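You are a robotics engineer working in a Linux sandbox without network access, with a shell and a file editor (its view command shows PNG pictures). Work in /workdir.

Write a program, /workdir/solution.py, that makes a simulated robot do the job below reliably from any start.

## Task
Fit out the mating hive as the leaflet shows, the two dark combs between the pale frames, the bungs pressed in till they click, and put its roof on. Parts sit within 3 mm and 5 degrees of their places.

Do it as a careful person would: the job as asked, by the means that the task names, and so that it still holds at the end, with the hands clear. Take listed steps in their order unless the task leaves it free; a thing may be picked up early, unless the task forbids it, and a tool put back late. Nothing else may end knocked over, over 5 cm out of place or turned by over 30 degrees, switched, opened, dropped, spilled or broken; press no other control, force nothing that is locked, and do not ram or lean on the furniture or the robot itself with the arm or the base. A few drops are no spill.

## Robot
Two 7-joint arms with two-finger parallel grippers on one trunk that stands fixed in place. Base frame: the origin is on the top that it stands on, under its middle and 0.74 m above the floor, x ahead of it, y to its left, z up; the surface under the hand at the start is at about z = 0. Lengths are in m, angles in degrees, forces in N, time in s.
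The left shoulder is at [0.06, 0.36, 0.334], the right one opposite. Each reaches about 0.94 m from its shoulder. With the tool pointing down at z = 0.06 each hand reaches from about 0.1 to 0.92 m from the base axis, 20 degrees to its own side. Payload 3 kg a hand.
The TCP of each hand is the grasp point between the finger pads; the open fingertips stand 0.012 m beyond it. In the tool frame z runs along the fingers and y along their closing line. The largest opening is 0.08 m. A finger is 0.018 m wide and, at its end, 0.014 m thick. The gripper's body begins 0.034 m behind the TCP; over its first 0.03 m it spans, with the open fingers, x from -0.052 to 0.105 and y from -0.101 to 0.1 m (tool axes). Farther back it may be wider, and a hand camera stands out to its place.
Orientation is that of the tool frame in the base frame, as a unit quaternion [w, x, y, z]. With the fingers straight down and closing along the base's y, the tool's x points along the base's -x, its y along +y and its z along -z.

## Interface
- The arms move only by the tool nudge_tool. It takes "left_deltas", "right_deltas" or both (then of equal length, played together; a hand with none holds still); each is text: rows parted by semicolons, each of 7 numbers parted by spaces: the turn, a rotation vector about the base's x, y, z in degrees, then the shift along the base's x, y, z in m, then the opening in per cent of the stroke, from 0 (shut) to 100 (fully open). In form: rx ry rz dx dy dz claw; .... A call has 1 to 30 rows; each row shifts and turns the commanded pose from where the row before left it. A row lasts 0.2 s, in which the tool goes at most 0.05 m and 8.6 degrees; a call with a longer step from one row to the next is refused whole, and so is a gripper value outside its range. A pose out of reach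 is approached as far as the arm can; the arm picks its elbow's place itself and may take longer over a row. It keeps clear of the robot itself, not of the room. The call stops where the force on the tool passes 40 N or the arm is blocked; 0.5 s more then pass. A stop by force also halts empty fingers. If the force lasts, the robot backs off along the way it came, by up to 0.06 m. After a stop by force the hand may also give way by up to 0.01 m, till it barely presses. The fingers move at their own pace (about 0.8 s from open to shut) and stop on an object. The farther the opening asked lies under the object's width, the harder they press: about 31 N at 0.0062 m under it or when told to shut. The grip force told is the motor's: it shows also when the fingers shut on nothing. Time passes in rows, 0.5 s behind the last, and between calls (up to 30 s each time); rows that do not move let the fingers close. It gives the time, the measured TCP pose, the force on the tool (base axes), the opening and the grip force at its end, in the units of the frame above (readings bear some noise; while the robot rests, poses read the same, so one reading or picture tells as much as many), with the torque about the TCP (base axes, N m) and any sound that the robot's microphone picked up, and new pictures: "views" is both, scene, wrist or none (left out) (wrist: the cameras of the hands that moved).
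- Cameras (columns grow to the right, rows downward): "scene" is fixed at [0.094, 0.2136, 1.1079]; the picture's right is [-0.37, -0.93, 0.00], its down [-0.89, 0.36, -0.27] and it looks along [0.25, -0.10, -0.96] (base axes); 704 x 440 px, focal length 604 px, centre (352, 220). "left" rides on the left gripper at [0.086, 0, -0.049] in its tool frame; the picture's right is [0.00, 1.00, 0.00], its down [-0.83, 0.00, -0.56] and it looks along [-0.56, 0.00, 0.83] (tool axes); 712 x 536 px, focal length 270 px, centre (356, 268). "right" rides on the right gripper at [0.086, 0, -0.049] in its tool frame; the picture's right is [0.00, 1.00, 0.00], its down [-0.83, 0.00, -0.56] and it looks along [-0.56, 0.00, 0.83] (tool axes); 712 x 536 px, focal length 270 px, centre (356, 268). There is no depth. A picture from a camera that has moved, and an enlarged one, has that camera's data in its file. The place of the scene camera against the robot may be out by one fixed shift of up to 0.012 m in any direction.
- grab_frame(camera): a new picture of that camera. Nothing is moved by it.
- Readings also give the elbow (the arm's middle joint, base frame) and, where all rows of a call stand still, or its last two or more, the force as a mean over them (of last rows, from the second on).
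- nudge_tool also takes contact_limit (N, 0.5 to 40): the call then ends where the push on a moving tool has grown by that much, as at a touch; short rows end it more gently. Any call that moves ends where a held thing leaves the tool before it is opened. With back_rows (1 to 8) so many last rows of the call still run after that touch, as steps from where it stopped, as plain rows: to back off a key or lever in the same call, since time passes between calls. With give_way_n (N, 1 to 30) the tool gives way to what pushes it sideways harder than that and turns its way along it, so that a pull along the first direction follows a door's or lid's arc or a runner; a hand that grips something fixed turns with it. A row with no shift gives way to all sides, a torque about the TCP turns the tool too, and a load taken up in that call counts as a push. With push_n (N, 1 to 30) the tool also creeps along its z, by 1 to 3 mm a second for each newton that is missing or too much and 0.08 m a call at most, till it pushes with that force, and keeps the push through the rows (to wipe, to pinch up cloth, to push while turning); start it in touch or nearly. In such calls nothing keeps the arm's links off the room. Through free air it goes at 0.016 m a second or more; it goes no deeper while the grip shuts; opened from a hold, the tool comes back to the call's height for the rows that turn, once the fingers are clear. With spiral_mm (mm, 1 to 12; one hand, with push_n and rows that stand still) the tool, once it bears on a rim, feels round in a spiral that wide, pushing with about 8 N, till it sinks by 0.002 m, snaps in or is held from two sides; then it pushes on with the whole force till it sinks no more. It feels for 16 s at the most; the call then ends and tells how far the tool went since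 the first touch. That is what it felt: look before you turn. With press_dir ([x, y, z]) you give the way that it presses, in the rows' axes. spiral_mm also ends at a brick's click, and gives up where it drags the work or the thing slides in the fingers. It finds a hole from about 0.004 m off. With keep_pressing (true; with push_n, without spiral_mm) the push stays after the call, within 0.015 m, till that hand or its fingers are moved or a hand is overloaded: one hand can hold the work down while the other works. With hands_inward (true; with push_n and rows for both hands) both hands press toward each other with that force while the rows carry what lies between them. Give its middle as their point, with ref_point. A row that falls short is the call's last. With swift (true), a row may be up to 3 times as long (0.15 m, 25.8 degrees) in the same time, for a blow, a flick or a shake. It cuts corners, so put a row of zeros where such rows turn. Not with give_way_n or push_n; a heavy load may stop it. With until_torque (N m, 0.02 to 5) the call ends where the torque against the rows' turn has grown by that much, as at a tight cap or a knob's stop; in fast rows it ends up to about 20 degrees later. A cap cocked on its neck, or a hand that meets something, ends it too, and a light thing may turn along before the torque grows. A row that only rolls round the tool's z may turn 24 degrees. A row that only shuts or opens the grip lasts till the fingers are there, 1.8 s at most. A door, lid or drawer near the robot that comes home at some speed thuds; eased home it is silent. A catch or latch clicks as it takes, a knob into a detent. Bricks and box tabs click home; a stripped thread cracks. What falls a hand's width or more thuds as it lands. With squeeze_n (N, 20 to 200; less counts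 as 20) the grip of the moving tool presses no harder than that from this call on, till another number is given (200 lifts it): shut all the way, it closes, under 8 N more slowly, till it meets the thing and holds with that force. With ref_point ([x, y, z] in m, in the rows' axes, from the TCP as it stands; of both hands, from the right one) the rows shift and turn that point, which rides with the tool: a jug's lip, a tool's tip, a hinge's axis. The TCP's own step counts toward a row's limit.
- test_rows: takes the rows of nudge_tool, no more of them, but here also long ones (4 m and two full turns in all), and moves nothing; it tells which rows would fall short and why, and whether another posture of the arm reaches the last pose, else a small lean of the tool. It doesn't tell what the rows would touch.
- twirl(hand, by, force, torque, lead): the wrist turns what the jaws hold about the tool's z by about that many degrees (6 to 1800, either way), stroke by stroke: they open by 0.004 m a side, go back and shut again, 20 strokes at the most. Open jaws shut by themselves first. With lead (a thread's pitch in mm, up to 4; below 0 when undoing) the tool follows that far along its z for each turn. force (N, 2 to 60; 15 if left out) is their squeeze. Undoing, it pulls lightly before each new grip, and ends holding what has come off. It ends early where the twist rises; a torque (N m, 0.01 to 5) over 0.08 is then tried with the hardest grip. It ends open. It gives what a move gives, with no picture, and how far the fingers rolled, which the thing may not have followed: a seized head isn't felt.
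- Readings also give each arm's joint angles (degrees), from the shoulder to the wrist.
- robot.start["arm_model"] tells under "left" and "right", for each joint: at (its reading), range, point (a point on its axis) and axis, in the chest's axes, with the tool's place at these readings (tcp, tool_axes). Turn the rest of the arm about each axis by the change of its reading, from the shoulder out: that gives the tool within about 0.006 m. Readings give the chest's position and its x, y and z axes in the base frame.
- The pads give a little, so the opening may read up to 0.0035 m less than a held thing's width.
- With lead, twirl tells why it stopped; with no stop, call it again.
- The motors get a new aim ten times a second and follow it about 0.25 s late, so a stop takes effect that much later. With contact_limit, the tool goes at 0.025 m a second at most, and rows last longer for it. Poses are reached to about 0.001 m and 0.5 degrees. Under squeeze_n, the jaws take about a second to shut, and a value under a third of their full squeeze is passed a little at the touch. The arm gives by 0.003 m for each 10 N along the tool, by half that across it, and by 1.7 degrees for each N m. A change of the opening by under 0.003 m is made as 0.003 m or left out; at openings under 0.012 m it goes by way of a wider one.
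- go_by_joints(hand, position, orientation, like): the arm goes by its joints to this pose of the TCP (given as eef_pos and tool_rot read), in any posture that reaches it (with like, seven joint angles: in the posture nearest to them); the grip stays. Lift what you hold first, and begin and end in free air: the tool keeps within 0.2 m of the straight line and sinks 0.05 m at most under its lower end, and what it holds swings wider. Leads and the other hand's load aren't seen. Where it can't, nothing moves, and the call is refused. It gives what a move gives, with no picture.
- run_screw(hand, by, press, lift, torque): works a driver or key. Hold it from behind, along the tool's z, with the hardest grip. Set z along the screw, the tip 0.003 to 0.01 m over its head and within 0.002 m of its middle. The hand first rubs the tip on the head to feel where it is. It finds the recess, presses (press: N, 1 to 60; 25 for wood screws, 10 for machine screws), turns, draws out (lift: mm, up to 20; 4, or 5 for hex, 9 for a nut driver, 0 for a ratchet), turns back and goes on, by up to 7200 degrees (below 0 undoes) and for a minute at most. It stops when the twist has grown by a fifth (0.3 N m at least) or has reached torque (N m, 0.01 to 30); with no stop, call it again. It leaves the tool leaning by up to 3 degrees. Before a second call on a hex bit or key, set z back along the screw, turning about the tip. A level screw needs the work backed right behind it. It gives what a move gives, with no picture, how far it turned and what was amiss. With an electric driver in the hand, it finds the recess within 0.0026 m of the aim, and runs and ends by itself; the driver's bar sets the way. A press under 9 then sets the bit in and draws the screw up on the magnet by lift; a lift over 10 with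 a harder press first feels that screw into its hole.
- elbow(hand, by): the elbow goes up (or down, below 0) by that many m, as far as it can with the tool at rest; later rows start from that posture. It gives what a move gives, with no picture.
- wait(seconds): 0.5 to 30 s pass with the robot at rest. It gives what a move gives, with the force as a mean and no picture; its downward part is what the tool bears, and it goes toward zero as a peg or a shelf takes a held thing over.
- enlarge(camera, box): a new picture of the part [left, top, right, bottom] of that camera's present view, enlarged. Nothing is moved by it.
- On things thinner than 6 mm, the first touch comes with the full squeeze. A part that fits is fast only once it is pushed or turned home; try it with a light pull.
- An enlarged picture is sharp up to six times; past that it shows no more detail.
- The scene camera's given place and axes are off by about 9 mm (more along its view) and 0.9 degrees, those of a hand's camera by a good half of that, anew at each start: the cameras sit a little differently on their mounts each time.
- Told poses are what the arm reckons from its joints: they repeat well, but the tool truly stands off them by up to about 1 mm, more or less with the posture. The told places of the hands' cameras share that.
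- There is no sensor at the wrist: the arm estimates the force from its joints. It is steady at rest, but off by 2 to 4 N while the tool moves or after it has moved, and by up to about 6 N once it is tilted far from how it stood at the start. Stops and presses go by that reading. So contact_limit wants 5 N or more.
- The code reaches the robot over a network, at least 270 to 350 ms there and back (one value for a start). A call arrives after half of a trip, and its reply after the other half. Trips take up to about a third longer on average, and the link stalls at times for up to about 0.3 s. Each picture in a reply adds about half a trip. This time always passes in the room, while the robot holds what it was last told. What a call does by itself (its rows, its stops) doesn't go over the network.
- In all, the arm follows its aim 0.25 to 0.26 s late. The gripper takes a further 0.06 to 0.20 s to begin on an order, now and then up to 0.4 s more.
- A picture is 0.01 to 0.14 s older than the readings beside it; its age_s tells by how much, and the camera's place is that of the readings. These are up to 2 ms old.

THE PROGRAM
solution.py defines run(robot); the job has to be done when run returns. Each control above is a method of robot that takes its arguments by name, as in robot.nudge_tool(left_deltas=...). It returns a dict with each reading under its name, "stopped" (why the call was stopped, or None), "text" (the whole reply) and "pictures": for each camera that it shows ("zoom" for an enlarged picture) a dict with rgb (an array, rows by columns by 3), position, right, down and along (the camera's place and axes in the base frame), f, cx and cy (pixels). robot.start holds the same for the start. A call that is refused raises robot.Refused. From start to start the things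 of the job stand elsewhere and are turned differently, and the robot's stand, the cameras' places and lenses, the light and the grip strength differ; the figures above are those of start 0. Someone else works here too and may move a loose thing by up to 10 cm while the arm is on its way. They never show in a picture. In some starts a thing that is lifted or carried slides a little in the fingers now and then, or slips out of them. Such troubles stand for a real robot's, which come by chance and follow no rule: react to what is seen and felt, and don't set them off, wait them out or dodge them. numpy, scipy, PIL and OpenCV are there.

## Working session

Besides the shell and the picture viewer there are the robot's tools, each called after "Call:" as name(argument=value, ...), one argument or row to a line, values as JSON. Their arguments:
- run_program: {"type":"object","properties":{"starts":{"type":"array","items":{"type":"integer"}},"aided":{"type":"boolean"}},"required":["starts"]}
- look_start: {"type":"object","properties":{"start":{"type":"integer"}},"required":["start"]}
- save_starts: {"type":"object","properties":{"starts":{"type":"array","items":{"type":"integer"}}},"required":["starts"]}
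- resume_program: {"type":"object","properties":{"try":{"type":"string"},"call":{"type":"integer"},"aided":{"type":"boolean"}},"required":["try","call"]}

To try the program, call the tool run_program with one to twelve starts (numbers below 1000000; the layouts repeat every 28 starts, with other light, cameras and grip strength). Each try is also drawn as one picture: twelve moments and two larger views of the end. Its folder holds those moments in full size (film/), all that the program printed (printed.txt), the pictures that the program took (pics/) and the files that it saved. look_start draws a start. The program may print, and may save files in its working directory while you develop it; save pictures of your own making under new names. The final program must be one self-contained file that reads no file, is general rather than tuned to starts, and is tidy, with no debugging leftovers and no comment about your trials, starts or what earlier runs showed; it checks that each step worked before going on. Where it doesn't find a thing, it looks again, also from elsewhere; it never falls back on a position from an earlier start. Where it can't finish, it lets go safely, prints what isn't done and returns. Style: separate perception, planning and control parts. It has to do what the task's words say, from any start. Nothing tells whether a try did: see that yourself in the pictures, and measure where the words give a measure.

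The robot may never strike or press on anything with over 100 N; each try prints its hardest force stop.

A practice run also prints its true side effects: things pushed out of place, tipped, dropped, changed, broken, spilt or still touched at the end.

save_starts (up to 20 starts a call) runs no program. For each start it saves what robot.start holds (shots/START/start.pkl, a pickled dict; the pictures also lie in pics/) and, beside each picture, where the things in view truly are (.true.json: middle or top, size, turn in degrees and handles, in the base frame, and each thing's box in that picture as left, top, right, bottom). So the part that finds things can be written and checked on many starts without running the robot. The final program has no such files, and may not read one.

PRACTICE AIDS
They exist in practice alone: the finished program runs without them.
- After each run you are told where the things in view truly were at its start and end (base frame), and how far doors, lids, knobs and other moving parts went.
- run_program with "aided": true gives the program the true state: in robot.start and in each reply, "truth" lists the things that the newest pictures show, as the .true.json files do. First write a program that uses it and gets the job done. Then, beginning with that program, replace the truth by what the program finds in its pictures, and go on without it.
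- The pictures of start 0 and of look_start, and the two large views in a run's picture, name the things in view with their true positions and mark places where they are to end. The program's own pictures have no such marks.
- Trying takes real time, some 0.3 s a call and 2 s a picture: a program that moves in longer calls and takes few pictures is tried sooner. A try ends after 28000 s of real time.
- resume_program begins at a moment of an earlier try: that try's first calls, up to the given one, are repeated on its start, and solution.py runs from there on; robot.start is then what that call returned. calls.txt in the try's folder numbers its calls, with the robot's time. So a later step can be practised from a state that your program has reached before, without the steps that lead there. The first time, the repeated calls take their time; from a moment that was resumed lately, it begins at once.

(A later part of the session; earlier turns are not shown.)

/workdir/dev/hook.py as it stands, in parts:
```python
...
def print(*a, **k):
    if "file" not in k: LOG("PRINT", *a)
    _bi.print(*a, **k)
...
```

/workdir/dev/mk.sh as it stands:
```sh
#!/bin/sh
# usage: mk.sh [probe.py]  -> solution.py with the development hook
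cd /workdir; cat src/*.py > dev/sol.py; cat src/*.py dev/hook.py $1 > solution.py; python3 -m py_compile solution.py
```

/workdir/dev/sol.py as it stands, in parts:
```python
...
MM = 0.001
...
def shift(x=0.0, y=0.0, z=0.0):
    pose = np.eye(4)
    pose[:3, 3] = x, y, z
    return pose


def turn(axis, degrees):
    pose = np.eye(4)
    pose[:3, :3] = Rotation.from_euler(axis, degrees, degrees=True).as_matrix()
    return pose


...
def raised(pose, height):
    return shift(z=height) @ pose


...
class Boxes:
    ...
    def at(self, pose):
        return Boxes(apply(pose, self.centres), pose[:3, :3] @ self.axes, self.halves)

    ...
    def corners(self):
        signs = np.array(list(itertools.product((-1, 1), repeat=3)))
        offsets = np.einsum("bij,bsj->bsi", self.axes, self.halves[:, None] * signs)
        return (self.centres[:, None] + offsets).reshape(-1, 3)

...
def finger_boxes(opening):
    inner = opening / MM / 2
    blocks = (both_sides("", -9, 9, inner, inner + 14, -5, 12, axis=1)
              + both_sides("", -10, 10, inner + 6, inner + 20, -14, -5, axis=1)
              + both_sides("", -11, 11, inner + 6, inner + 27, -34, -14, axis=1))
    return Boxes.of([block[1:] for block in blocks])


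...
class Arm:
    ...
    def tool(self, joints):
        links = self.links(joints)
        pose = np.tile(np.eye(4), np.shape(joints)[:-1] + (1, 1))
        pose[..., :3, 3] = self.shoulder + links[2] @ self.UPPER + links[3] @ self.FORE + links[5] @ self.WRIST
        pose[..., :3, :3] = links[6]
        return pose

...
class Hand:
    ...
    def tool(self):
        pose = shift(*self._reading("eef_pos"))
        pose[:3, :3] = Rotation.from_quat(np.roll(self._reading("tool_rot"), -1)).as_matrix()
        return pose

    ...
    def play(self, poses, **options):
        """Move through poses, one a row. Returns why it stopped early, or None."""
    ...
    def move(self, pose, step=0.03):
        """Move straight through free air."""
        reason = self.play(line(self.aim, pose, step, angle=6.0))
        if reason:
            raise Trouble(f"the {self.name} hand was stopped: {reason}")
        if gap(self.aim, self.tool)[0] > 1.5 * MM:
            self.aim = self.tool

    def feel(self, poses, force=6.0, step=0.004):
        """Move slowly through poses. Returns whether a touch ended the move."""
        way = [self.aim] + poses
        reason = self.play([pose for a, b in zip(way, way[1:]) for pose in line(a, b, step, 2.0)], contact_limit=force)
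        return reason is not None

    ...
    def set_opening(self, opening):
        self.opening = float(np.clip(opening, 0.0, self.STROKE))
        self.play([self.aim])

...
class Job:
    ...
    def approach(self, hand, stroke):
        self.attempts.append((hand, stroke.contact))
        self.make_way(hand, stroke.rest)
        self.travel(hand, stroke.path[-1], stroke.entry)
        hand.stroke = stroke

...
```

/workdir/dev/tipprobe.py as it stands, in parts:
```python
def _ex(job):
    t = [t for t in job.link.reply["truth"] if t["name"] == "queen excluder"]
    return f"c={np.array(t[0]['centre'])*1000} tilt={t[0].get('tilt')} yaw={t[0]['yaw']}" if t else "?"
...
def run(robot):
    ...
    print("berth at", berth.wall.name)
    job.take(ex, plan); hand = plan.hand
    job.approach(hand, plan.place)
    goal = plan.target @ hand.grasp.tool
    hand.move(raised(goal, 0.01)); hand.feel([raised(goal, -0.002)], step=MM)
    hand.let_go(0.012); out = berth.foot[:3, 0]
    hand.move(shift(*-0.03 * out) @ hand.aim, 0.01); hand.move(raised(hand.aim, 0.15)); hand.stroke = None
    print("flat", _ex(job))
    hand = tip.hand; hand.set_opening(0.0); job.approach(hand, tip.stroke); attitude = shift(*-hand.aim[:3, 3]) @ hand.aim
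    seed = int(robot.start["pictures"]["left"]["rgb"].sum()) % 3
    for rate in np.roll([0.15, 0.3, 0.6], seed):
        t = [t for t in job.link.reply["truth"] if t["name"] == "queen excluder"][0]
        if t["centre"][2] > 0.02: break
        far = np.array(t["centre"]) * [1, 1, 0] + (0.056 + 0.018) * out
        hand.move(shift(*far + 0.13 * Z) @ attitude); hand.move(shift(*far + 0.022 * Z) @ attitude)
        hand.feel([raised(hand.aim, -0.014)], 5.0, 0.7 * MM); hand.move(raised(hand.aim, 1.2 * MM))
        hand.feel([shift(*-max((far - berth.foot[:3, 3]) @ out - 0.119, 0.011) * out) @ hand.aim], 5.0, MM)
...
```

```bash
cd /workdir; cat src/g_control.py
```

```text
# =====================================================================================
# Control
# =====================================================================================

class Link:
    """The robot's interface and its latest reply."""

    def __init__(self, robot):
        self.robot, self.reply = robot, robot.start
        self.clicks = 0

    def call(self, control, **arguments):
        try:
            reply = getattr(self.robot, control)(**arguments)
        except self.robot.Refused as refusal:
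            raise OutOfReach(f"{control} was refused: {refusal}") from None
        self.clicks += any(sound in str(reply.get("heard")) for sound in ("click", "snap"))
        self.reply = {**self.reply, **reply}
        return self.reply


class Hand:
    """One arm with its gripper and camera."""

    STROKE = 0.08

    def __init__(self, link, name):
        self.link, self.name = link, name
        self.arm = Arm(link.reply["arm_model"][name], np.array(link.reply["chest position"]))
        self.side = np.sign(self.arm.shoulder[1])
        self.camera, self.mount = Camera(), inverse(self.tool) @ camera_pose(link.reply["pictures"][name])
        self.aim, self.opening = self.tool, self.STROKE
        self.load = self.grasp = self.origin = None  # what it holds, how, and where that lay
        self.stroke = None  # the straight way that the tool is on

    def _reading(self, name):
        return np.array(self.link.reply[f"{self.name}_{name}"])

    @property
    def tool(self):
        pose = shift(*self._reading("eef_pos"))
        pose[:3, :3] = Rotation.from_quat(np.roll(self._reading("tool_rot"), -1)).as_matrix()
        return pose

    @property
    def joints(self):
        return self._reading("joint angles")

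    @property
    def width(self):
        return float(self._reading("grip_width"))

    @property
    def force(self):
        return self._reading("force")

    @property
    def body(self):
        """The hand and what it holds, in the tool frame."""
        held = [self.load.shape.boxes.at(inverse(self.grasp.tool))] if self.load else []
        return Boxes.join([hand_boxes(self.width)] + held)

    @property
    def load_pose(self):
        return self.tool @ inverse(self.grasp.tool)

    def load_middles(self, tools):
        """Where the middle of the load is at several poses of the tool."""
        return tools[:, :3] @ inverse(self.grasp.tool) @ np.r_[self.load.shape.middle, 1]

    @property
    def holds_on(self):
        return self.width > MM and abs(self.width - self.grasp.hold.width * MM + MM) < 4 * MM

    def go(self, posture, tool=None):
        """Go to a posture by the joints; in two halves if the robot finds no way for the whole."""
        try:
            self._go(posture, tool)
        except OutOfReach:
            self._go((self.joints + posture) / 2)
            self._go(posture, tool)

    def _go(self, posture, tool=None):
        tool = self.arm.tool(posture) if tool is None else tool
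        reply = self.link.call("go_by_joints", hand=self.name, position=tool[:3, 3].tolist(), like=posture.tolist(),
                               orientation=np.roll(Rotation.from_matrix(tool[:3, :3]).as_quat(), 1).tolist())
        arrived = not reply["stopped"] and gap(tool, self.tool)[0] < 0.01
        self.aim = tool if arrived else self.tool
        self.check_load()
        if not arrived:
            raise Trouble(f"the {self.name} arm didn't arrive: {reply['stopped']}")

    def play(self, poses, **options):
        """Move through poses, one a row. Returns why it stopped early, or None."""
        for first in range(0, len(poses), 30):
            way = [self.aim] + poses[first:first + 30]
            rows = [(*rotation_between(a, b), *(b - a)[:3, 3], 100 * self.opening / self.STROKE)
                    for a, b in zip(way, way[1:])]
            text = "; ".join(" ".join(f"{value:.6f}" for value in row) for row in rows)
            reply = self.link.call("nudge_tool", **{f"{self.name}_deltas": text}, views="none", **options)
            self.aim = way[-1]
            if reply["stopped"] or "out of reach" in reply["text"]:
                fine = [pose for a, b in zip(way, way[1:]) for pose in line(a, b, step=0.25 * MM)]
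                self.aim = min(fine, key=lambda pose: np.linalg.norm((pose - self.tool)[:3, 3]))
            self.check_load()
            if reply["stopped"] and "blocked" not in reply["stopped"]:
                return reply["stopped"]
            if reply["stopped"] or "out of reach" in reply["text"]:
                raise OutOfReach(f"the {self.name} hand can't reach its aim")
        return None

    def move(self, pose, step=0.03):
        """Move straight through free air."""
        reason = self.play(line(self.aim, pose, step, angle=6.0))
        if reason:
            raise Trouble(f"the {self.name} hand was stopped: {reason}")
        if gap(self.aim, self.tool)[0] > 1.5 * MM:
            self.aim = self.tool

    def feel(self, poses, force=6.0, step=0.004):
        """Move slowly through poses. Returns whether a touch ended the move."""
        way = [self.aim] + poses
        reason = self.play([pose for a, b in zip(way, way[1:]) for pose in line(a, b, step, 2.0)], contact_limit=force)
        return reason is not None

    def rub(self, poses, depth, press):
        """Feel down by up to a depth, press on a little, and go through poses at that height. Returns whether it did."""
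        if not self.feel([raised(self.aim, -depth)], 5.0, 0.7 * MM):
            return False
        pressed = raised(self.aim, -press)
        way = line(self.aim, pressed, 0.6 * MM) + [raised(pose, (pressed - pose)[2, 3]) for pose in poses]
        return not self.play(way + [raised(way[-1], press + MM)], contact_limit=22.0)

    def spiral(self, width, force):
        """Press down and feel round until the load sinks into a hole."""
        self.play([self.aim], push_n=force, spiral_mm=width / MM, press_dir=[0, 0, -1])
        self.aim = self.tool

    def trimmed(self, pose):
        """The aim that brings the tool to a pose, given how far it now lags its aim."""
        aim = pose.copy()
        aim[:3, :3] = self.aim[:3, :3] @ self.tool[:3, :3].T @ pose[:3, :3]
        return shift(*(self.aim - self.tool)[:3, 3]) @ aim

    def set_opening(self, opening):
        self.opening = float(np.clip(opening, 0.0, self.STROKE))
        self.play([self.aim])

    def grip(self, thing, grasp):
        self.set_opening(0.0)
        self.grasp = grasp
        if not self.holds_on or self.width > (grasp.hold.width + 1.8) * MM:
            self.set_opening(grasp.opening)
            raise Trouble(f"the {self.name} hand missed the {thing.name}")
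        self.load, self.origin, thing.pose = thing, thing.pose, None

    def let_go(self, spare=None):
        self.load = None
        self.set_opening(self.grasp.opening if spare is None else self.grasp.hold.width * MM + spare)

    def check_load(self):
        if self.load and not self.holds_on:
            thing = self.load
            thing.lost_at = self.load_middles(self.tool[None])[0]
            self.let_go()
            raise Slip(f"the {thing.name} slipped out of the {self.name} hand")

    def look(self, other):
        """A picture by this hand's camera."""
        picture = self.link.call("grab_frame", camera=self.name)["pictures"][self.name]
        return View(picture, self.camera, self._screens(other))

    def _screens(self, other):
        """The parts of the robot that can be in this camera's way."""
        own = Boxes.join([finger_boxes(self.width).grown(MM), Boxes.of([(-33, 26, -105, 105, -125, -34)])]).at(self.tool)
        centres = np.vstack([self.arm.spheres(self.joints)[Arm.TRUNK], other.arm.spheres(other.joints)])
        radii = np.r_[Arm.RADII[Arm.TRUNK], Arm.RADII]
        links = Boxes(centres, np.tile(np.eye(3), (len(radii), 1, 1)), np.outer(radii, np.ones(3)))
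        return Boxes.join([own, links, hand_boxes(other.width).at(other.tool), Scene.POST, Scene.FEET])
```

```bash
cd /workdir; python3 - <<'E'
s=open('dev/tipprobe.py').read()
i=s.index('    hand = tip.hand; hand.set_opening(0.0)')
s=s[:i]+'''    hand = tip.hand; hand.set_opening(0.0); job.approach(hand, tip.stroke); base = shift(*-hand.aim[:3, 3]) @ hand.aim
    seed = int(robot.start["pictures"]["left"]["rgb"].sum()) % 3
    def now(): return [t for t in job.link.reply["truth"] if t["name"] == "queen excluder"][0]
    variants = [(0, 0, 0.0), (20, 6, 0.08), (0, 0, 0.05)]
    for dyaw, roll, opening in variants[seed:] + variants[:seed]:
        t = now()
        if t["centre"][2] > 0.02: break
        best = None
        for sy, sr in itertools.product((1, -1), repeat=2):
            attitude = turn("z", sy * dyaw) @ base @ turn("x", sr * roll)
            tips = finger_boxes(opening).at(attitude).corners()
            low = tips[tips[:, 2] < tips[:, 2].min() + 2.5 * MM]
            lead = low[np.argmin(low @ out)]
            key = lead @ out
            if best is None or key > best[0]: best = key, attitude, np.r_[lead[:2], tips[:, 2].min()] if roll else np.r_[-0.009 * out[:2], -0.012]
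        _, attitude, lead = best
        far = np.array(t["centre"]) * [1, 1, 0] + (0.056 + 0.006) * out - lead
        hand.move(shift(*far + 0.12 * Z) @ attitude); hand.set_opening(opening); hand.move(shift(*far + 0.007 * Z) @ attitude)
        hand.feel([raised(hand.aim, -0.011)], 7.0, 0.7 * MM); z = hand.tool[2, 3] + lead[2]
        hand.move(shift(*-max((far + lead - berth.foot[:3, 3]) @ out - 0.110, 0.008) * out) @ hand.aim, MM)
        print("variant", dyaw, roll, opening, "z", round(z * 1000, 1), round((hand.tool[2, 3] + lead[2]) * 1000, 1), "pushed", _ex(job), hand.force)
        start, done, rate = hand.aim, 0, 0.5
        for upto in (3, 8, 20, 45):
            poses = []
            for angle in [a for a in np.r_[0:20:1.0, 20:91:2.5] if done < a <= upto]:
                c, s = np.cos(np.radians(angle)), np.sin(np.radians(angle))
                poses.append(shift(*(0.112 * c + 0.006 * s - 0.112 - rate * min(0.112 * s, 0.03)) * out + 0.112 * s * Z) @ start)
            hand.play(poses); done = upto
            print("   ", upto, _ex(job), hand.force)
            if now()["centre"][2] < 0.004: break
        hand.move(shift(*0.008 * out) @ hand.aim, 0.002); hand.move(raised(hand.aim, 0.15 - hand.aim[2, 3]))
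'''
open('dev/tipprobe.py','w').write(s)
E
sh dev/mk.sh dev/tipprobe.py
```

```text
(no output)
```

Call:
run_program(
  starts=[1041,1044,1038],
  aided=true,
)

```text
start 1041: the program crashed; ended at 63 s after 28 calls; force stops 1, the hardest at 45 N; side effects: mh frame is still touched; picture: runs/037_start1041/film.png
truly, at the start (base frame, m): foundation frame middle [0.466, 0.316, 0.058], turned -101.0 degrees; comb frame middle [0.45, 0.238, 0.058], turned -101.0 degrees; comb frame middle [0.443, 0.198, 0.058], turned -101.0 degrees; foundation frame middle [0.458, 0.277, 0.058], turned -101.0 degrees; queen excluder middle [0.435, 0.159, 0.064], turned -101.0 degrees; entrance gate middle [0.49, -0.002, 0.004], turned -168.0 degrees; syrup feeder middle [0.11, 0.121, 0.053], turned 156.0 degrees; crown board middle [0.232, -0.41, 0.013], turned -108.0 degrees; hive roof middle [0.463, -0.205, 0.032], turned -90.0 degrees; cork bung middle [0.219, 0.235, 0.012], turned 18.0 degrees; cork bung middle [0.282, 0.231, 0.012], turned -95.0 degrees; leaflet middle [0.674, -0.098, 0.133], turned -89.0 degrees; frame rack middle [0.446, 0.218, 0.014], turned -101.0 degrees; mating hive middle [0.258, -0.1, 0.069], turned -90.0 degrees
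truly, at the end (base frame, m): foundation frame middle [0.466, 0.316, 0.058], turned -101.0 degrees; comb frame middle [0.45, 0.238, 0.058], turned -101.0 degrees; comb frame middle [0.443, 0.198, 0.058], turned -101.0 degrees; foundation frame middle [0.458, 0.277, 0.058], turned -101.0 degrees; queen excluder middle [0.279, 0.149, 0.003], turned -90.0 degrees; entrance gate middle [0.49, -0.002, 0.004], turned -168.0 degrees; syrup feeder middle [0.11, 0.121, 0.053], turned 156.0 degrees; hive roof middle [0.463, -0.205, 0.032], turned -90.0 degrees; cork bung middle [0.219, 0.235, 0.012], turned 18.0 degrees; cork bung middle [0.282, 0.231, 0.012], turned -95.0 degrees; frame rack middle [0.446, 0.218, 0.014], turned -101.0 degrees; mating hive middle [0.258, -0.1, 0.069], turned -90.0 degrees
berth at hive
flat c=[276. 101.   3.] tilt=90 yaw=-90.0
variant 0 0 0.05 z 6.5 6.7 pushed c=[279. 149.   3.] tilt=90 yaw=-90.0 [ 1.6  0.9 -1.3]
    3 c=[279. 149.   3.] tilt=90 yaw=-90.0 [ 0.6  0.1 -2.3]
Traceback (most recent call last):
  File "solution.py", line 3002, in run
    hand.move(shift(*far + 0.12 * Z) @ attitude); hand.set_opening(opening); hand.move(shift(*far + 0.007 * Z) @ attitude)
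                                                                             ~~~~~~~~~^^^^^^^^^^^^^^^^^^^^^^^^^^^^^^^^^^^^
  File "solution.py", line 2317, in move
    raise Trouble(f"the {self.name} hand was stopped: {reason}")
<run_path>.Trouble: the right hand was stopped: stopped in row 4 (right hand): the force on the tool passed its limit at 45 N (the readings are from after the stop); the commanded pose is now the measured one

start 1044: the program ran to its end; ended at 103 s after 47 calls; force stops 0; side effects: none; picture: runs/037_start1044/film.png
truly, at the start (base frame, m): foundation frame middle [0.556, 0.517, 0.058], turned -117.0 degrees; comb frame middle [0.52, 0.446, 0.058], turned -117.0 degrees; comb frame middle [0.502, 0.41, 0.058], turned -117.0 degrees; foundation frame middle [0.538, 0.482, 0.058], turned -117.0 degrees; queen excluder middle [0.484, 0.375, 0.064], turned -117.0 degrees; entrance gate middle [0.505, -0.007, 0.004], turned 174.0 degrees; syrup feeder middle [0.246, 0.315, 0.053], turned -95.0 degrees; crown board middle [0.208, -0.16, 0.013], turned -11.0 degrees; hive roof middle [0.514, -0.23, 0.032], turned -96.0 degrees; cork bung middle [0.24, 0.419, 0.012], turned -75.0 degrees; cork bung middle [0.302, 0.405, 0.012], turned -124.0 degrees; frame rack middle [0.511, 0.428, 0.014], turned -117.0 degrees; mating hive middle [0.307, 0.1, 0.069], turned -90.0 degrees; leaflet middle [0.734, 0.1, 0.133], turned -90.0 degrees
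truly, at the end (base frame, m): foundation frame middle [0.556, 0.517, 0.058], turned -117.0 degrees; comb frame middle [0.52, 0.446, 0.058], turned -117.0 degrees; comb frame middle [0.502, 0.41, 0.058], turned -117.0 degrees; foundation frame middle [0.538, 0.482, 0.058], turned -117.0 degrees; queen excluder middle [0.427, 0.194, 0.003], turned -174.0 degrees; entrance gate middle [0.505, -0.007, 0.004], turned 174.0 degrees; syrup feeder middle [0.246, 0.315, 0.053], turned -95.0 degrees; crown board middle [0.208, -0.16, 0.013], turned -11.0 degrees; hive roof middle [0.514, -0.23, 0.032], turned -96.0 degrees; cork bung middle [0.24, 0.419, 0.012], turned -75.0 degrees; cork bung middle [0.302, 0.405, 0.012], turned -124.0 degrees; mating hive middle [0.28, 0.093, 0.069], turned -84.0 degrees; frame rack middle [0.511, 0.428, 0.014], turned -117.0 degrees; leaflet middle [0.734, 0.1, 0.133], turned -90.0 degrees
berth at hive
flat c=[482. 195.   3.] tilt=90 yaw=1.0
variant 20 6 0.08 z 0.8 1.3 pushed c=[461. 195.   3.] tilt=90 yaw=0.0 [ 3.7  1.4 -0.1]
    3 c=[458. 195.   6.] tilt=93 yaw=1.0 [3.2 1.1 0.6]
    8 c=[453. 194.  10.] tilt=98 yaw=2.0 [2.2 0.5 0.7]
    20 c=[451. 195.   3.] tilt=90 yaw=-177.0 [-0.2  0.9  0.1]
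variant 0 0 0.05 z 0.7 1.1 pushed c=[449. 195.   3.] tilt=90 yaw=-35.0 [4.  2.3 1.4]
    3 c=[445. 195.   6.] tilt=93 yaw=3.0 [3.9 2.7 0.7]
    8 c=[444. 195.   3.] tilt=90 yaw=-177.0 [ 1.4  1.4 -0.5]
variant 0 0 0.0 z 0.9 1.5 pushed c=[442. 195.   3.] tilt=90 yaw=4.0 [1.5 0.5 0.6]
    3 c=[439. 195.   6.] tilt=93 yaw=4.0 [ 2.5  1.  -0.1]
    8 c=[434. 194.  11.] tilt=98 yaw=5.0 [2.2 2.  0.9]
    20 c=[423. 192.  22.] tilt=110 yaw=6.0 [ 0.4  1.9 -0.6]
    45 c=[427. 194.   3.] tilt=90 yaw=-174.0 [0.2 1.2 0.4]

start 1038: the program ran to its end; ended at 99 s after 43 calls; force stops 0; side effects: none; picture: runs/037_start1038/film.png
truly, at the start (base frame, m): foundation frame middle [0.51, 0.377, 0.058], turned -96.0 degrees; comb frame middle [0.501, 0.297, 0.058], turned -96.0 degrees; comb frame middle [0.497, 0.257, 0.058], turned -96.0 degrees; foundation frame middle [0.506, 0.337, 0.058], turned -96.0 degrees; queen excluder middle [0.492, 0.218, 0.064], turned -96.0 degrees; entrance gate middle [0.307, 0.498, 0.004], turned 114.0 degrees; syrup feeder middle [0.503, 0.057, 0.053], turned 24.0 degrees; crown board middle [0.264, -0.298, 0.013], turned -172.0 degrees; hive roof middle [0.518, -0.289, 0.032], turned -86.0 degrees; cork bung middle [0.282, 0.248, 0.012], turned -65.0 degrees; cork bung middle [0.363, 0.339, 0.012], turned -121.0 degrees; mating hive middle [0.308, 0.0, 0.069], turned -90.0 degrees; leaflet middle [0.734, 0.0, 0.133], turned -90.0 degrees; frame rack middle [0.499, 0.277, 0.014], turned -96.0 degrees
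truly, at the end (base frame, m): foundation frame middle [0.493, 0.377, 0.058], turned -94.0 degrees; comb frame middle [0.488, 0.297, 0.058], turned -93.0 degrees; comb frame middle [0.486, 0.257, 0.058], turned -93.0 degrees; foundation frame middle [0.491, 0.337, 0.058], turned -94.0 degrees; queen excluder middle [0.608, 0.36, 0.003], turned 177.0 degrees; entrance gate middle [0.307, 0.498, 0.004], turned 114.0 degrees; syrup feeder middle [0.503, 0.057, 0.053], turned 24.0 degrees; crown board middle [0.264, -0.298, 0.013], turned -172.0 degrees; hive roof middle [0.518, -0.289, 0.032], turned -86.0 degrees; cork bung middle [0.282, 0.248, 0.012], turned -65.0 degrees; cork bung middle [0.363, 0.339, 0.012], turned -121.0 degrees; frame rack middle [0.486, 0.277, 0.014], turned -93.0 degrees; leaflet middle [0.734, 0.0, 0.133], turned -90.0 degrees
berth at rack
flat c=[641. 358.   3.] tilt=90 yaw=-6.0
variant 20 6 0.08 z 0.7 0.9 pushed c=[623. 359.   3.] tilt=90 yaw=173.0 [ 2.1  1.6 -0.5]
    3 c=[619. 360.   5.] tilt=92 yaw=-5.0 [ 2.1  3.  -0.9]
    8 c=[619. 360.   3.] tilt=90 yaw=175.0 [ 0.5  2.9 -1. ]
variant 0 0 0.05 z 0.4 0.7 pushed c=[616. 360.   3.] tilt=90 yaw=-32.0 [ 0.6  2.  -0.9]
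    3 c=[614. 360.   3.] tilt=90 yaw=-86.0 [-2.   1.2 -1.4]
variant 0 0 0.0 z 0.6 0.5 pushed c=[612. 360.   3.] tilt=90 yaw=8.0 [ 2.8  1.3 -0.3]
    3 c=[608. 360.   6.] tilt=93 yaw=-3.0 [ 0.8  1.1 -1.2]
    8 c=[608. 360.   3.] tilt=90 yaw=177.0 [-0.3  2.3 -2.6]
```

```bash
cd /workdir; cp -r src src_037; cat src/h_job.py
```

```text
class Job:
    """Carries out the leaflet's steps and checks each of them."""

    # Where to aim (mm from the measured seat) after each time that a part has caught on an edge.
    OFFSETS = ((0, 0), (0, 0.8), (0, -0.8), (1, 0), (-1, 0), (0, 1.6), (0, -1.6), (2, 0), (-2, 0), (0, 0))
    TOLERANCE = 4.5 * MM  # a part that hasn't sunk into its seat stands off by more than this

    def __init__(self, robot):
        self.link, self.scene = Link(robot), Scene()
        self.hands = [Hand(self.link, name) for name in HANDS]
        self.planner, self.watch = Planner(self.scene, self.hands), Watch(self.scene)
        self.attempts = []  # hands and contacts of the strokes begun in the present move

    # ----- getting about

    def travel(self, hand, posture, tool=None):
        if tool is not None or np.abs(hand.joints - posture).max() > 5:
            *vias, last = self.planner.route(hand, posture)
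            for via in vias:
                hand.go(via)
            hand.go(last, tool)

    def make_way(self, hand, rest=None):
        """Send the other arm to its rest."""
        other = self.planner.other(hand)
        rest = self.planner.rest(other) if rest is None else rest
        try:
            self.travel(other, rest)
        except Trouble:
            self.travel(hand, self.planner.rest(hand))
            self.travel(other, rest)

    def approach(self, hand, stroke):
        self.attempts.append((hand, stroke.contact))
        self.make_way(hand, stroke.rest)
        self.travel(hand, stroke.path[-1], stroke.entry)
        hand.stroke = stroke

    def withdraw(self, hand, legs=None):
        """Leave the present stroke, or its first legs, the way the tool came; gently at first."""
        stroke, hand.stroke, gentle = hand.stroke, None, 0.03
        try:
            for start, end in list(zip(stroke.way, stroke.way[1:]))[:legs] if stroke else ():
                direction = unit((end - start)[:3, 3])
                length = direction @ (end - hand.aim)[:3, 3]
                for stretch, step in ((min(length, gentle), 0.008), (length - gentle, 0.03)):
                    if stretch > MM:
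                        hand.move(shift(*stretch * direction) @ hand.aim, step)
                gentle = 0.0 if length > MM else gentle
        except Slip:
            hand.stroke = stroke
            raise

    # ----- looking

    def look(self, hand):
        return hand.look(self.planner.other(hand))

    def look_at(self, hand, target, yaws=range(0, 360, 45), pitches=(0,), distances=(0.45,)):
        """A list with a picture of a point, empty if the arm can't get there."""
        try:
            self.travel(hand, *self.planner.viewpoint(hand, target, yaws, pitches, distances))
        except Trouble:
            return []
        return [self.look(hand)]

    def survey(self):
        """Find the hive, align both cameras on it, and find all other things."""
        views = []
        for x, y in ((0.34, 0.33), (0.45, 0.2), (0.4, 0.45)):
            for hand in self.hands:
                views += self.look_at(hand, (x, y * hand.side, 0), (0,), distances=(0.58,))
            self.watch.first_sight_of_hive(views[-2:])
            if self.scene.hive.pose is not None:
                break
        else:
            raise Trouble("the hive is nowhere to be seen")
        for hand in self.hands:
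            self.make_way(hand)
            middle = apply(self.scene.hive.pose, [0, 0, 0.08])
            toward = heading(middle - hand.arm.shoulder)
            for swing, pitches in ((-70, (15, 25, 5)), (0, (30, 40, 20)), (70, (20, 10, 30))):
                yaws = toward + swing * hand.side + np.array([0, -20, 20])
                views += self.look_at(hand, middle, yaws, pitches, (0.34, 0.42, 0.5))
            views += self.look_at(hand, middle + [0.22, 0.15 * hand.side, -0.08])
            own = [view for view in views if view.camera is hand.camera]
            self.scene.hive.pose = calibrate(hand.camera, own, self.scene.hive.pose)
        for thing in self.missing():
            self.watch.find(thing, views)

    def missing(self):
        return [thing for thing in self.scene.things
                if thing.pose is None and thing not in [hand.load for hand in self.hands]]

    def onlookers(self, point):
        """The hands, first the one that is better placed to look at a point."""
        return sorted(self.hands, key=lambda hand: abs(np.linalg.norm(hand.arm.shoulder - point) - 0.5) + bool(hand.load))

    def look_round(self, point):
        """Pictures of a place on the table from above and from the sides."""
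        target, views = np.r_[point[:2], 0.05], []
        for hand in self.onlookers(target):
            if len(views) < 3:
                self.make_way(hand)
                views += self.look_at(hand, target, pitches=(0, 10), distances=(0.42, 0.5))
                for yaw in heading(target - hand.arm.shoulder) + np.array([0, -110, 110]):
                    views += self.look_at(hand, target, yaw + np.array([0, -25, 25]), (22, 32), (0.33, 0.4))
        return views

    def look_for_missing(self):
        """Look where things went missing, and then at the table from more places, until every thing is found."""
        views = []
        for thing in self.missing():
            if thing.lost_at is not None:
                views = self.look_round(thing.lost_at)
                if views:
                    self.watch.find(thing, views, thing.lost_at)
                    self.watch.notice_changes(views, [thing])
        for x, y in ((0.15, 0.2), (0.15, -0.2), (-0.05, 0.35), (-0.05, -0.35), (0.2, 0.45), (0.2, -0.45), (0.25, 0)):
            if not self.missing():
                return
            target = shift(x, y)[:3, 3] + self.scene.centre
            hand = self.onlookers(target)[0]
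            self.make_way(hand)
            views += self.look_at(hand, target, pitches=(0, 15), distances=(0.45, 0.55))
            for thing in self.missing() if views else ():
                self.watch.find(thing, views)

    def close_in(self, hand, thing, stroke):
        """Bring the tool near to its place on a thing, watching for changes. Returns the way that is left."""
        planned, back = thing.pose, shift_between(*stroke.way[:2])
        for near in (False, True):
            if near:
                hand.move(back @ thing.pose @ inverse(planned) @ stroke.contact)
            view = self.look(hand)
            seen = self.watch.follow(thing, view)
            others = [] if near else self.watch.notice_changes([view], [thing])
            if others or not seen or not close(planned, thing.pose, 0.008, 6):
                raise Trouble(f"the {(others or [thing])[0].name} is not where it was")
        contact = thing.pose @ inverse(planned) @ stroke.contact
        return blend(back @ contact, contact, 0.25), contact

    def measure_load(self, hand, view):
        pose = self.watch.free_pose(hand.load.shape, [hand.load_pose], view, hand.tool, Watch.HELD)
        if pose is None:
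            raise Trouble(f"the {hand.load.name} can't be made out in the {hand.name} hand")
        hand.grasp = replace(hand.grasp, tool=inverse(pose) @ hand.tool)

    # ----- moving things

    def take(self, thing, plan):
        hand = plan.hand
        hand.set_opening(plan.grasp.opening)
        self.approach(hand, plan.pick)
        near, contact = self.close_in(hand, thing, plan.pick)
        if hand.feel([hand.trimmed(near), hand.trimmed(contact)]):
            if gap(hand.tool, contact)[0] > 3 * MM:
                raise Trouble(f"the {hand.name} hand met something on the way to the {thing.name}")
            hand.move(raised(hand.tool, 0.5 * MM))
        hand.grip(thing, replace(plan.grasp, tool=inverse(thing.pose) @ hand.tool))
        hand.stroke = self.planner.way_off(hand)
        self.withdraw(hand)

    def hand_over(self, plan):
        giver, taker, meeting = plan.hand, plan.fitter, plan.meeting
        thing = giver.load
        taker.set_opening(meeting.grasp.opening)
        self.make_way(giver)
        self.travel(giver, meeting.arrive.rest, meeting.leave.contact)
        self.measure_load(giver, self.look(giver))
        self.travel(taker, meeting.arrive.path[-1], meeting.arrive.entry)
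        taker.stroke, pose = meeting.arrive, giver.load_pose
        for standoff in (0.06, 0.03):
            taker.move(pose @ meeting.grasp.tool @ shift(z=-standoff))
            pose = self.watch.offered_pose(thing, pose, self.look(taker))
            if pose is None:
                raise Trouble(f"the {taker.name} hand can't make out the {thing.name}")
            if gap(pose, giver.load_pose)[1] > 90:
                giver.origin = None if giver.origin is None else giver.origin @ inverse(giver.load_pose) @ pose
                giver.grasp = replace(giver.grasp, tool=inverse(pose) @ giver.tool)
                raise Trouble(f"the {thing.name} is the other way round")
        contact = taker.trimmed(pose @ meeting.grasp.tool)
        if taker.feel([contact @ shift(z=-0.025), contact]):
            raise Trouble(f"the {taker.name} hand met something on the way to the {thing.name}")
        taker.grip(thing, replace(meeting.grasp, tool=inverse(pose) @ taker.tool))
        giver.stroke, taker.stroke = meeting.leave, None
        giver.let_go()
        self.withdraw(giver)

    def set_down(self, plan):
        """Lower the held thing until it stands, and let it go."""
        hand, thing = plan.hand, plan.hand.load
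        self.approach(hand, plan.place)
        force = 6.0
        try:
            self.measure_load(hand, self.look(hand))
        except Trouble:
            force = 12.0  # it may have swung in the fingers, and the table is to swing it back
        goal = plan.target @ hand.grasp.tool
        hand.move(shift_between(*plan.place.way) @ goal)
        if not hand.feel([raised(goal, 0.006)], force, 0.01):
            hand.feel([raised(goal, -3 * MM)], step=MM)
        self.scene.set_pose(thing, hand.load_pose)
        hand.let_go()
        self.withdraw(hand)
        self.watch.follow(thing, self.look(hand))

    def come_down(self, thing, plan, opening):
        """Bring the fingertips to just over their place on or beside a thing."""
        plan.hand.set_opening(max(opening, 0.06))
        self.approach(plan.hand, plan.stroke)
        _, contact = self.close_in(plan.hand, thing, plan.stroke)
        plan.hand.set_opening(opening)
        if plan.hand.feel([plan.hand.trimmed(raised(contact, 6 * MM))]):
            raise Trouble(f"the {plan.hand.name} hand met something on the way to the {thing.name}")

    def go_up(self, hand, things):
        """Take the fingertips off and see where the things have got to."""
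        hand.move(raised(hand.aim, 0.02), step=0.008)
        hand.move(raised(hand.aim, 0.05))
        self.withdraw(hand)
        hand.set_opening(Hand.STROKE)
        view = self.look(hand)
        for thing in things:
            self.watch.follow(thing, view)

    def tip_up(self, thing, plan):
        """Find the table's height beside a flat plate, push the plate to the wall, and raise its far edge."""
        hand, berth = plan.hand, plan.berth
        self.come_down(thing, plan, 0.0)
        if not hand.feel([raised(hand.aim, -0.012)], 5.0, 0.7 * MM) or hand.tool[2, 3] > fingertip_reach(0) + 3 * MM:
            raise Trouble(f"the {hand.name} hand didn't get down beside the {thing.name}")
        hand.move(raised(hand.aim, 1.2 * MM))
        hand.feel([shift(*-0.018 * berth.foot[:3, 0]) @ hand.aim], 5.0, MM)
        arc = berth.arc(shift(*-hand.aim[:3, 3]) @ hand.aim, squeeze=2 * MM)
        offset = shift_between(arc[0], hand.aim)
        hand.play([offset @ pose for pose in arc])
        self.scene.set_pose(thing, offset @ berth.hinge(90) @ inverse(berth.edge) @ thing.pose)
        self.go_up(hand, [berth.wall])
        thing.lose()

    def slide(self, thing, plan):
        """Land the fingertips softly on a thing and draw it along; in stages if it leans and so may sink."""
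        hand = plan.hand
        self.come_down(thing, plan, plan.opening)
        way = [hand.aim] + [motion @ hand.aim for motion in plan.motions]
        way, start = [pose for a, b in zip(way, way[1:]) for pose in line(a, b, 0.004, 2.0)], hand.aim
        stage = 4 if self.scene.leans(thing) else len(way)
        for first in range(0, len(way), stage):
            depth = 0.012 if stage == len(way) else 0.04
            if not hand.rub(way[first:first + stage], depth, (3.5 if thing.shape is ROOF else 2.5) * MM):
                self.planner.failures += self.attempts[-1:]
                break
        moved = hand.aim @ inverse(start)
        self.scene.set_pose(thing, raised(moved, -moved[2, 3]) @ thing.pose)
        self.go_up(hand, [thing])

    # ----- fitting

    def seat_in_view(self, part, seat, view, screens):
        """Where a view shows a seat that was planned for; a bung's is in the crown board."""
        base = self.scene.crown if part.shape is BUNG else self.scene.hive
        pose = self.watch.steady_pose(base, view, screens)
        if pose is None:
            self.watch.notice_changes([view])
            raise Trouble(f"the {base.name} isn't seen where it was")
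        hive = pose @ inverse(base.seat) if part.shape is BUNG else pose
        return min(self.scene.seats(part, hive), key=lambda option: gap(option, seat)[1])

    def preview_seat(self, part, plan):
        """Measure a seat with the empty hand, for a part that will hide it."""
        plan.fitter.set_opening(Hand.STROKE)
        self.approach(plan.fitter, plan.place)
        plan.fitter.stroke = None
        return self.seat_in_view(part, plan.target, self.look(plan.fitter), Boxes.of([]))

    def line_up(self, hand, seat, measured):
        """The aim that puts the held part on its seat, from a new picture."""
        part, view = hand.load, self.look(hand)
        self.measure_load(hand, view)
        if measured is None:
            measured = self.seat_in_view(part, seat, view, part.shape.bulk.at(hand.load_pose))
        return hand.trimmed(measured @ hand.grasp.tool)

    def insert(self, hand, stroke, seat, measured):
        """Lower the held part onto its seat, lining it up before each narrow place and after each snag.

        Returns how far over its seat it has stopped.
        """
        part, stops = hand.load, [stop * MM for stop in hand.load.stops]
        self.approach(hand, stroke)
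        goal = self.line_up(hand, seat, measured)
        for waypoint in stroke.way[:1:-1]:
            hand.move(shift_between(stroke.way[1], waypoint) @ raised(goal, stops[0]))
        hand.move(raised(hand.aim, stops[0] - (hand.aim - goal)[2, 3]), step=0.015)
        height, snags, offset = stops[0], list(self.OFFSETS), np.eye(4)
        while snags:
            goal, drop = offset @ self.line_up(hand, seat, measured), release_height(part, hand.grasp)
            onward = max([stop for stop in stops if stop < height] + [drop or -2 * MM])
            first = max(height - 0.022, onward)
            try:
                touched = (hand.feel([raised(goal, height), raised(goal, first)], 8.0, 0.002)
                           or first > onward and hand.feel([raised(goal, onward)], 8.0))
            except OutOfReach:
                if (hand.tool - goal)[2, 3] > drop + 0.015:
                    raise
                return (hand.tool - goal)[2, 3]
            left = (hand.tool - goal)[2, 3]
            if left < drop + part.slack * MM and (touched or onward not in stops):
                return left
            height = onward
            if touched or onward not in stops:
                height = min(stop for stop in stops + [max(left + 0.006, stops[0])] if stop > left)
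                offset = shift(*seat[:3, :2] @ snags.pop(0) * MM)
            hand.move(raised(hand.aim, height - (hand.aim - goal)[2, 3]), step=0.008)
        raise Trouble(f"the {part.name} doesn't go in")

    def press_home(self, hand, height, clicks):
        """Feel round for the hole if the bung stands on its rim, and push it down, harder each time, until it clicks."""
        if height > 3.5 * MM:
            hand.spiral(5 * MM, 12.0)
        for force in (24.0, 36.0):
            if self.link.clicks == clicks:
                hand.feel([raised(hand.tool, -(5 + 0.35 * force) * MM)], force, 1.5 * MM)
        if self.link.clicks == clicks:
            raise Trouble(f"the {hand.load.name} doesn't click")
        hand.load.clicked = True

    def shake_down(self, hand, seat):
        """Nudge a frame to and fro between the opened fingers, in case it has landed beside its notches."""
        ways = [shift(*seat[:3, 1] * across * MM) @ hand.aim for across in (-1.5, 1.5, -2.3, 2.3, 0)]
        hand.play([pose for pose in ways for _ in range(2)])

    def sits_right(self, hand, part, seat, measured):
        """Measure a part that has been let go, and compare that with its seat."""
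        view = self.look(hand)
        seat = self.seat_in_view(part, seat, view, Boxes.of([])) if part.shape is not ROOF else measured
        pose = self.watch.free_pose(part.shape, [part.pose, seat], view, upright_frame(part.shape, part.pose),
                                    [(1.5, 1.5, 1.5, 1, 1, 1), *Watch.LOOSE], [part])
        if pose is None:
            return None
        part.pose = pose
        return self.sits_at(part, seat)

    def sits_at(self, part, seat):
        middle = shift(*part.shape.middle)
        return close(part.pose @ middle, seat @ middle, self.TOLERANCE, 5 if part.shape is not BUNG else 180)

    def has_landed_right(self, part):
        """Whether a part is in its seat already, or in its twin's, which then becomes its own."""
        for twin in self.scene.twins(part) if part.pose is not None and (part.clicked or part.shape is not BUNG) else ():
            if any(self.sits_at(part, seat) for seat in self.scene.seats(twin)):
                part.seat, twin.seat = twin.seat, part.seat
                return True
        return False

    def fit(self, part, plan):
        measured = self.preview_seat(part, plan) if part.shape in (CROWN, ROOF) else None
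        if plan.pick:
            self.take(part, plan)
        if plan.meeting:
            self.hand_over(plan)
        hand, clicks = plan.fitter, self.link.clicks
        height = self.insert(hand, plan.place, plan.target, measured)
        if part.shape is BUNG:
            self.press_home(hand, height, clicks)
        drop = release_height(part, hand.grasp)
        part.pose = raised(hand.load_pose, -drop)
        hand.let_go(2.5 * MM)
        if drop:
            self.shake_down(hand, plan.target)
        self.withdraw(hand, legs=2)
        hand.set_opening(Hand.STROKE)
        verdict = part.clicked or self.sits_right(hand, part, plan.target, measured)
        if not verdict:
            self.travel(hand, *self.planner.viewpoint(hand, part.middle, range(0, 360, 45), (0, 15), (0.28, 0.35)))
            verdict = self.sits_right(hand, part, plan.target, measured)
        if not verdict:
            self.scene.set_pose(part, None if verdict is None else part.pose)
            raise Trouble(f"the {part.name} doesn't sit right")
        self.scene.count_fitted(part)

    # ----- the job

    def put_back(self, hand):
        self.set_down(self.planner.putting_back(hand))

    def advance(self, part, keep_hold):
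        """Make the next move toward fitting a part."""
        for hand in self.hands:
            hand.check_load()
            self.withdraw(hand)
        for hand in self.hands:
            if hand.load and (hand.load is not part or part.shape in (CROWN, ROOF) or not keep_hold):
                self.put_back(hand)
        self.look_for_missing()
        if part in self.missing():
            raise DeadEnd(f"the {part.name} isn't found")
        if self.has_landed_right(part):
            return self.scene.count_fitted(part)
        thing, plan = self.planner.next_move(part)
        if isinstance(plan, Slide):
            self.slide(thing, plan)
        elif isinstance(plan, Tipping):
            self.tip_up(thing, plan)
        elif plan.final:
            self.fit(part, plan)
        else:
            self.take(thing, plan)
            self.set_down(plan)

    def do_step(self, part):
        """Fit one part, planning anew after each trouble and looking for the part anew after a dead end."""
        tries_in_hand, dead_ends, self.planner.failures = 0, 0, []
        for _ in range(14):
            if part in self.scene.fitted or dead_ends == 3:
                break
            tries_in_hand = tries_in_hand + 1 if any(hand.load for hand in self.hands) else 0
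            self.attempts = []
            try:
                self.advance(part, keep_hold=tries_in_hand <= 3)
            except DeadEnd as trouble:
                print(f"{part.name}: {trouble}")
                part.lose()
                tries_in_hand, dead_ends = 3, dead_ends + 1
            except Trouble as trouble:
                print(f"{part.name}: {trouble}")
                self.planner.failures += self.attempts[-1:] * (4 if isinstance(trouble, OutOfReach) else 1)
        if part not in self.scene.fitted:
            raise Trouble(f"the {part.name} could not be fitted")

    def stand_clear(self):
        """Empty both hands and take them to their rests."""
        for action, hand in itertools.product((self.withdraw, self.put_back, self.make_way), self.hands):
            try:
                if action != self.put_back or hand.load:
                    action(hand)
            except Trouble as trouble:
                print(f"{hand.name} hand: {trouble}")

    def run(self):
        try:
            self.survey()
            for part in self.scene.parts:
                self.do_step(part)
        except Trouble as trouble:
            print(f"Stopped: {trouble}.")
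        if self.scene.centre is not None:
            self.stand_clear()
        undone = [part.name for part in self.scene.parts if part not in self.scene.fitted]
        print(f"Not done: {', '.join(undone)}." if undone else "The hive is fitted out.")


def run(robot):
    Job(robot).run()
```

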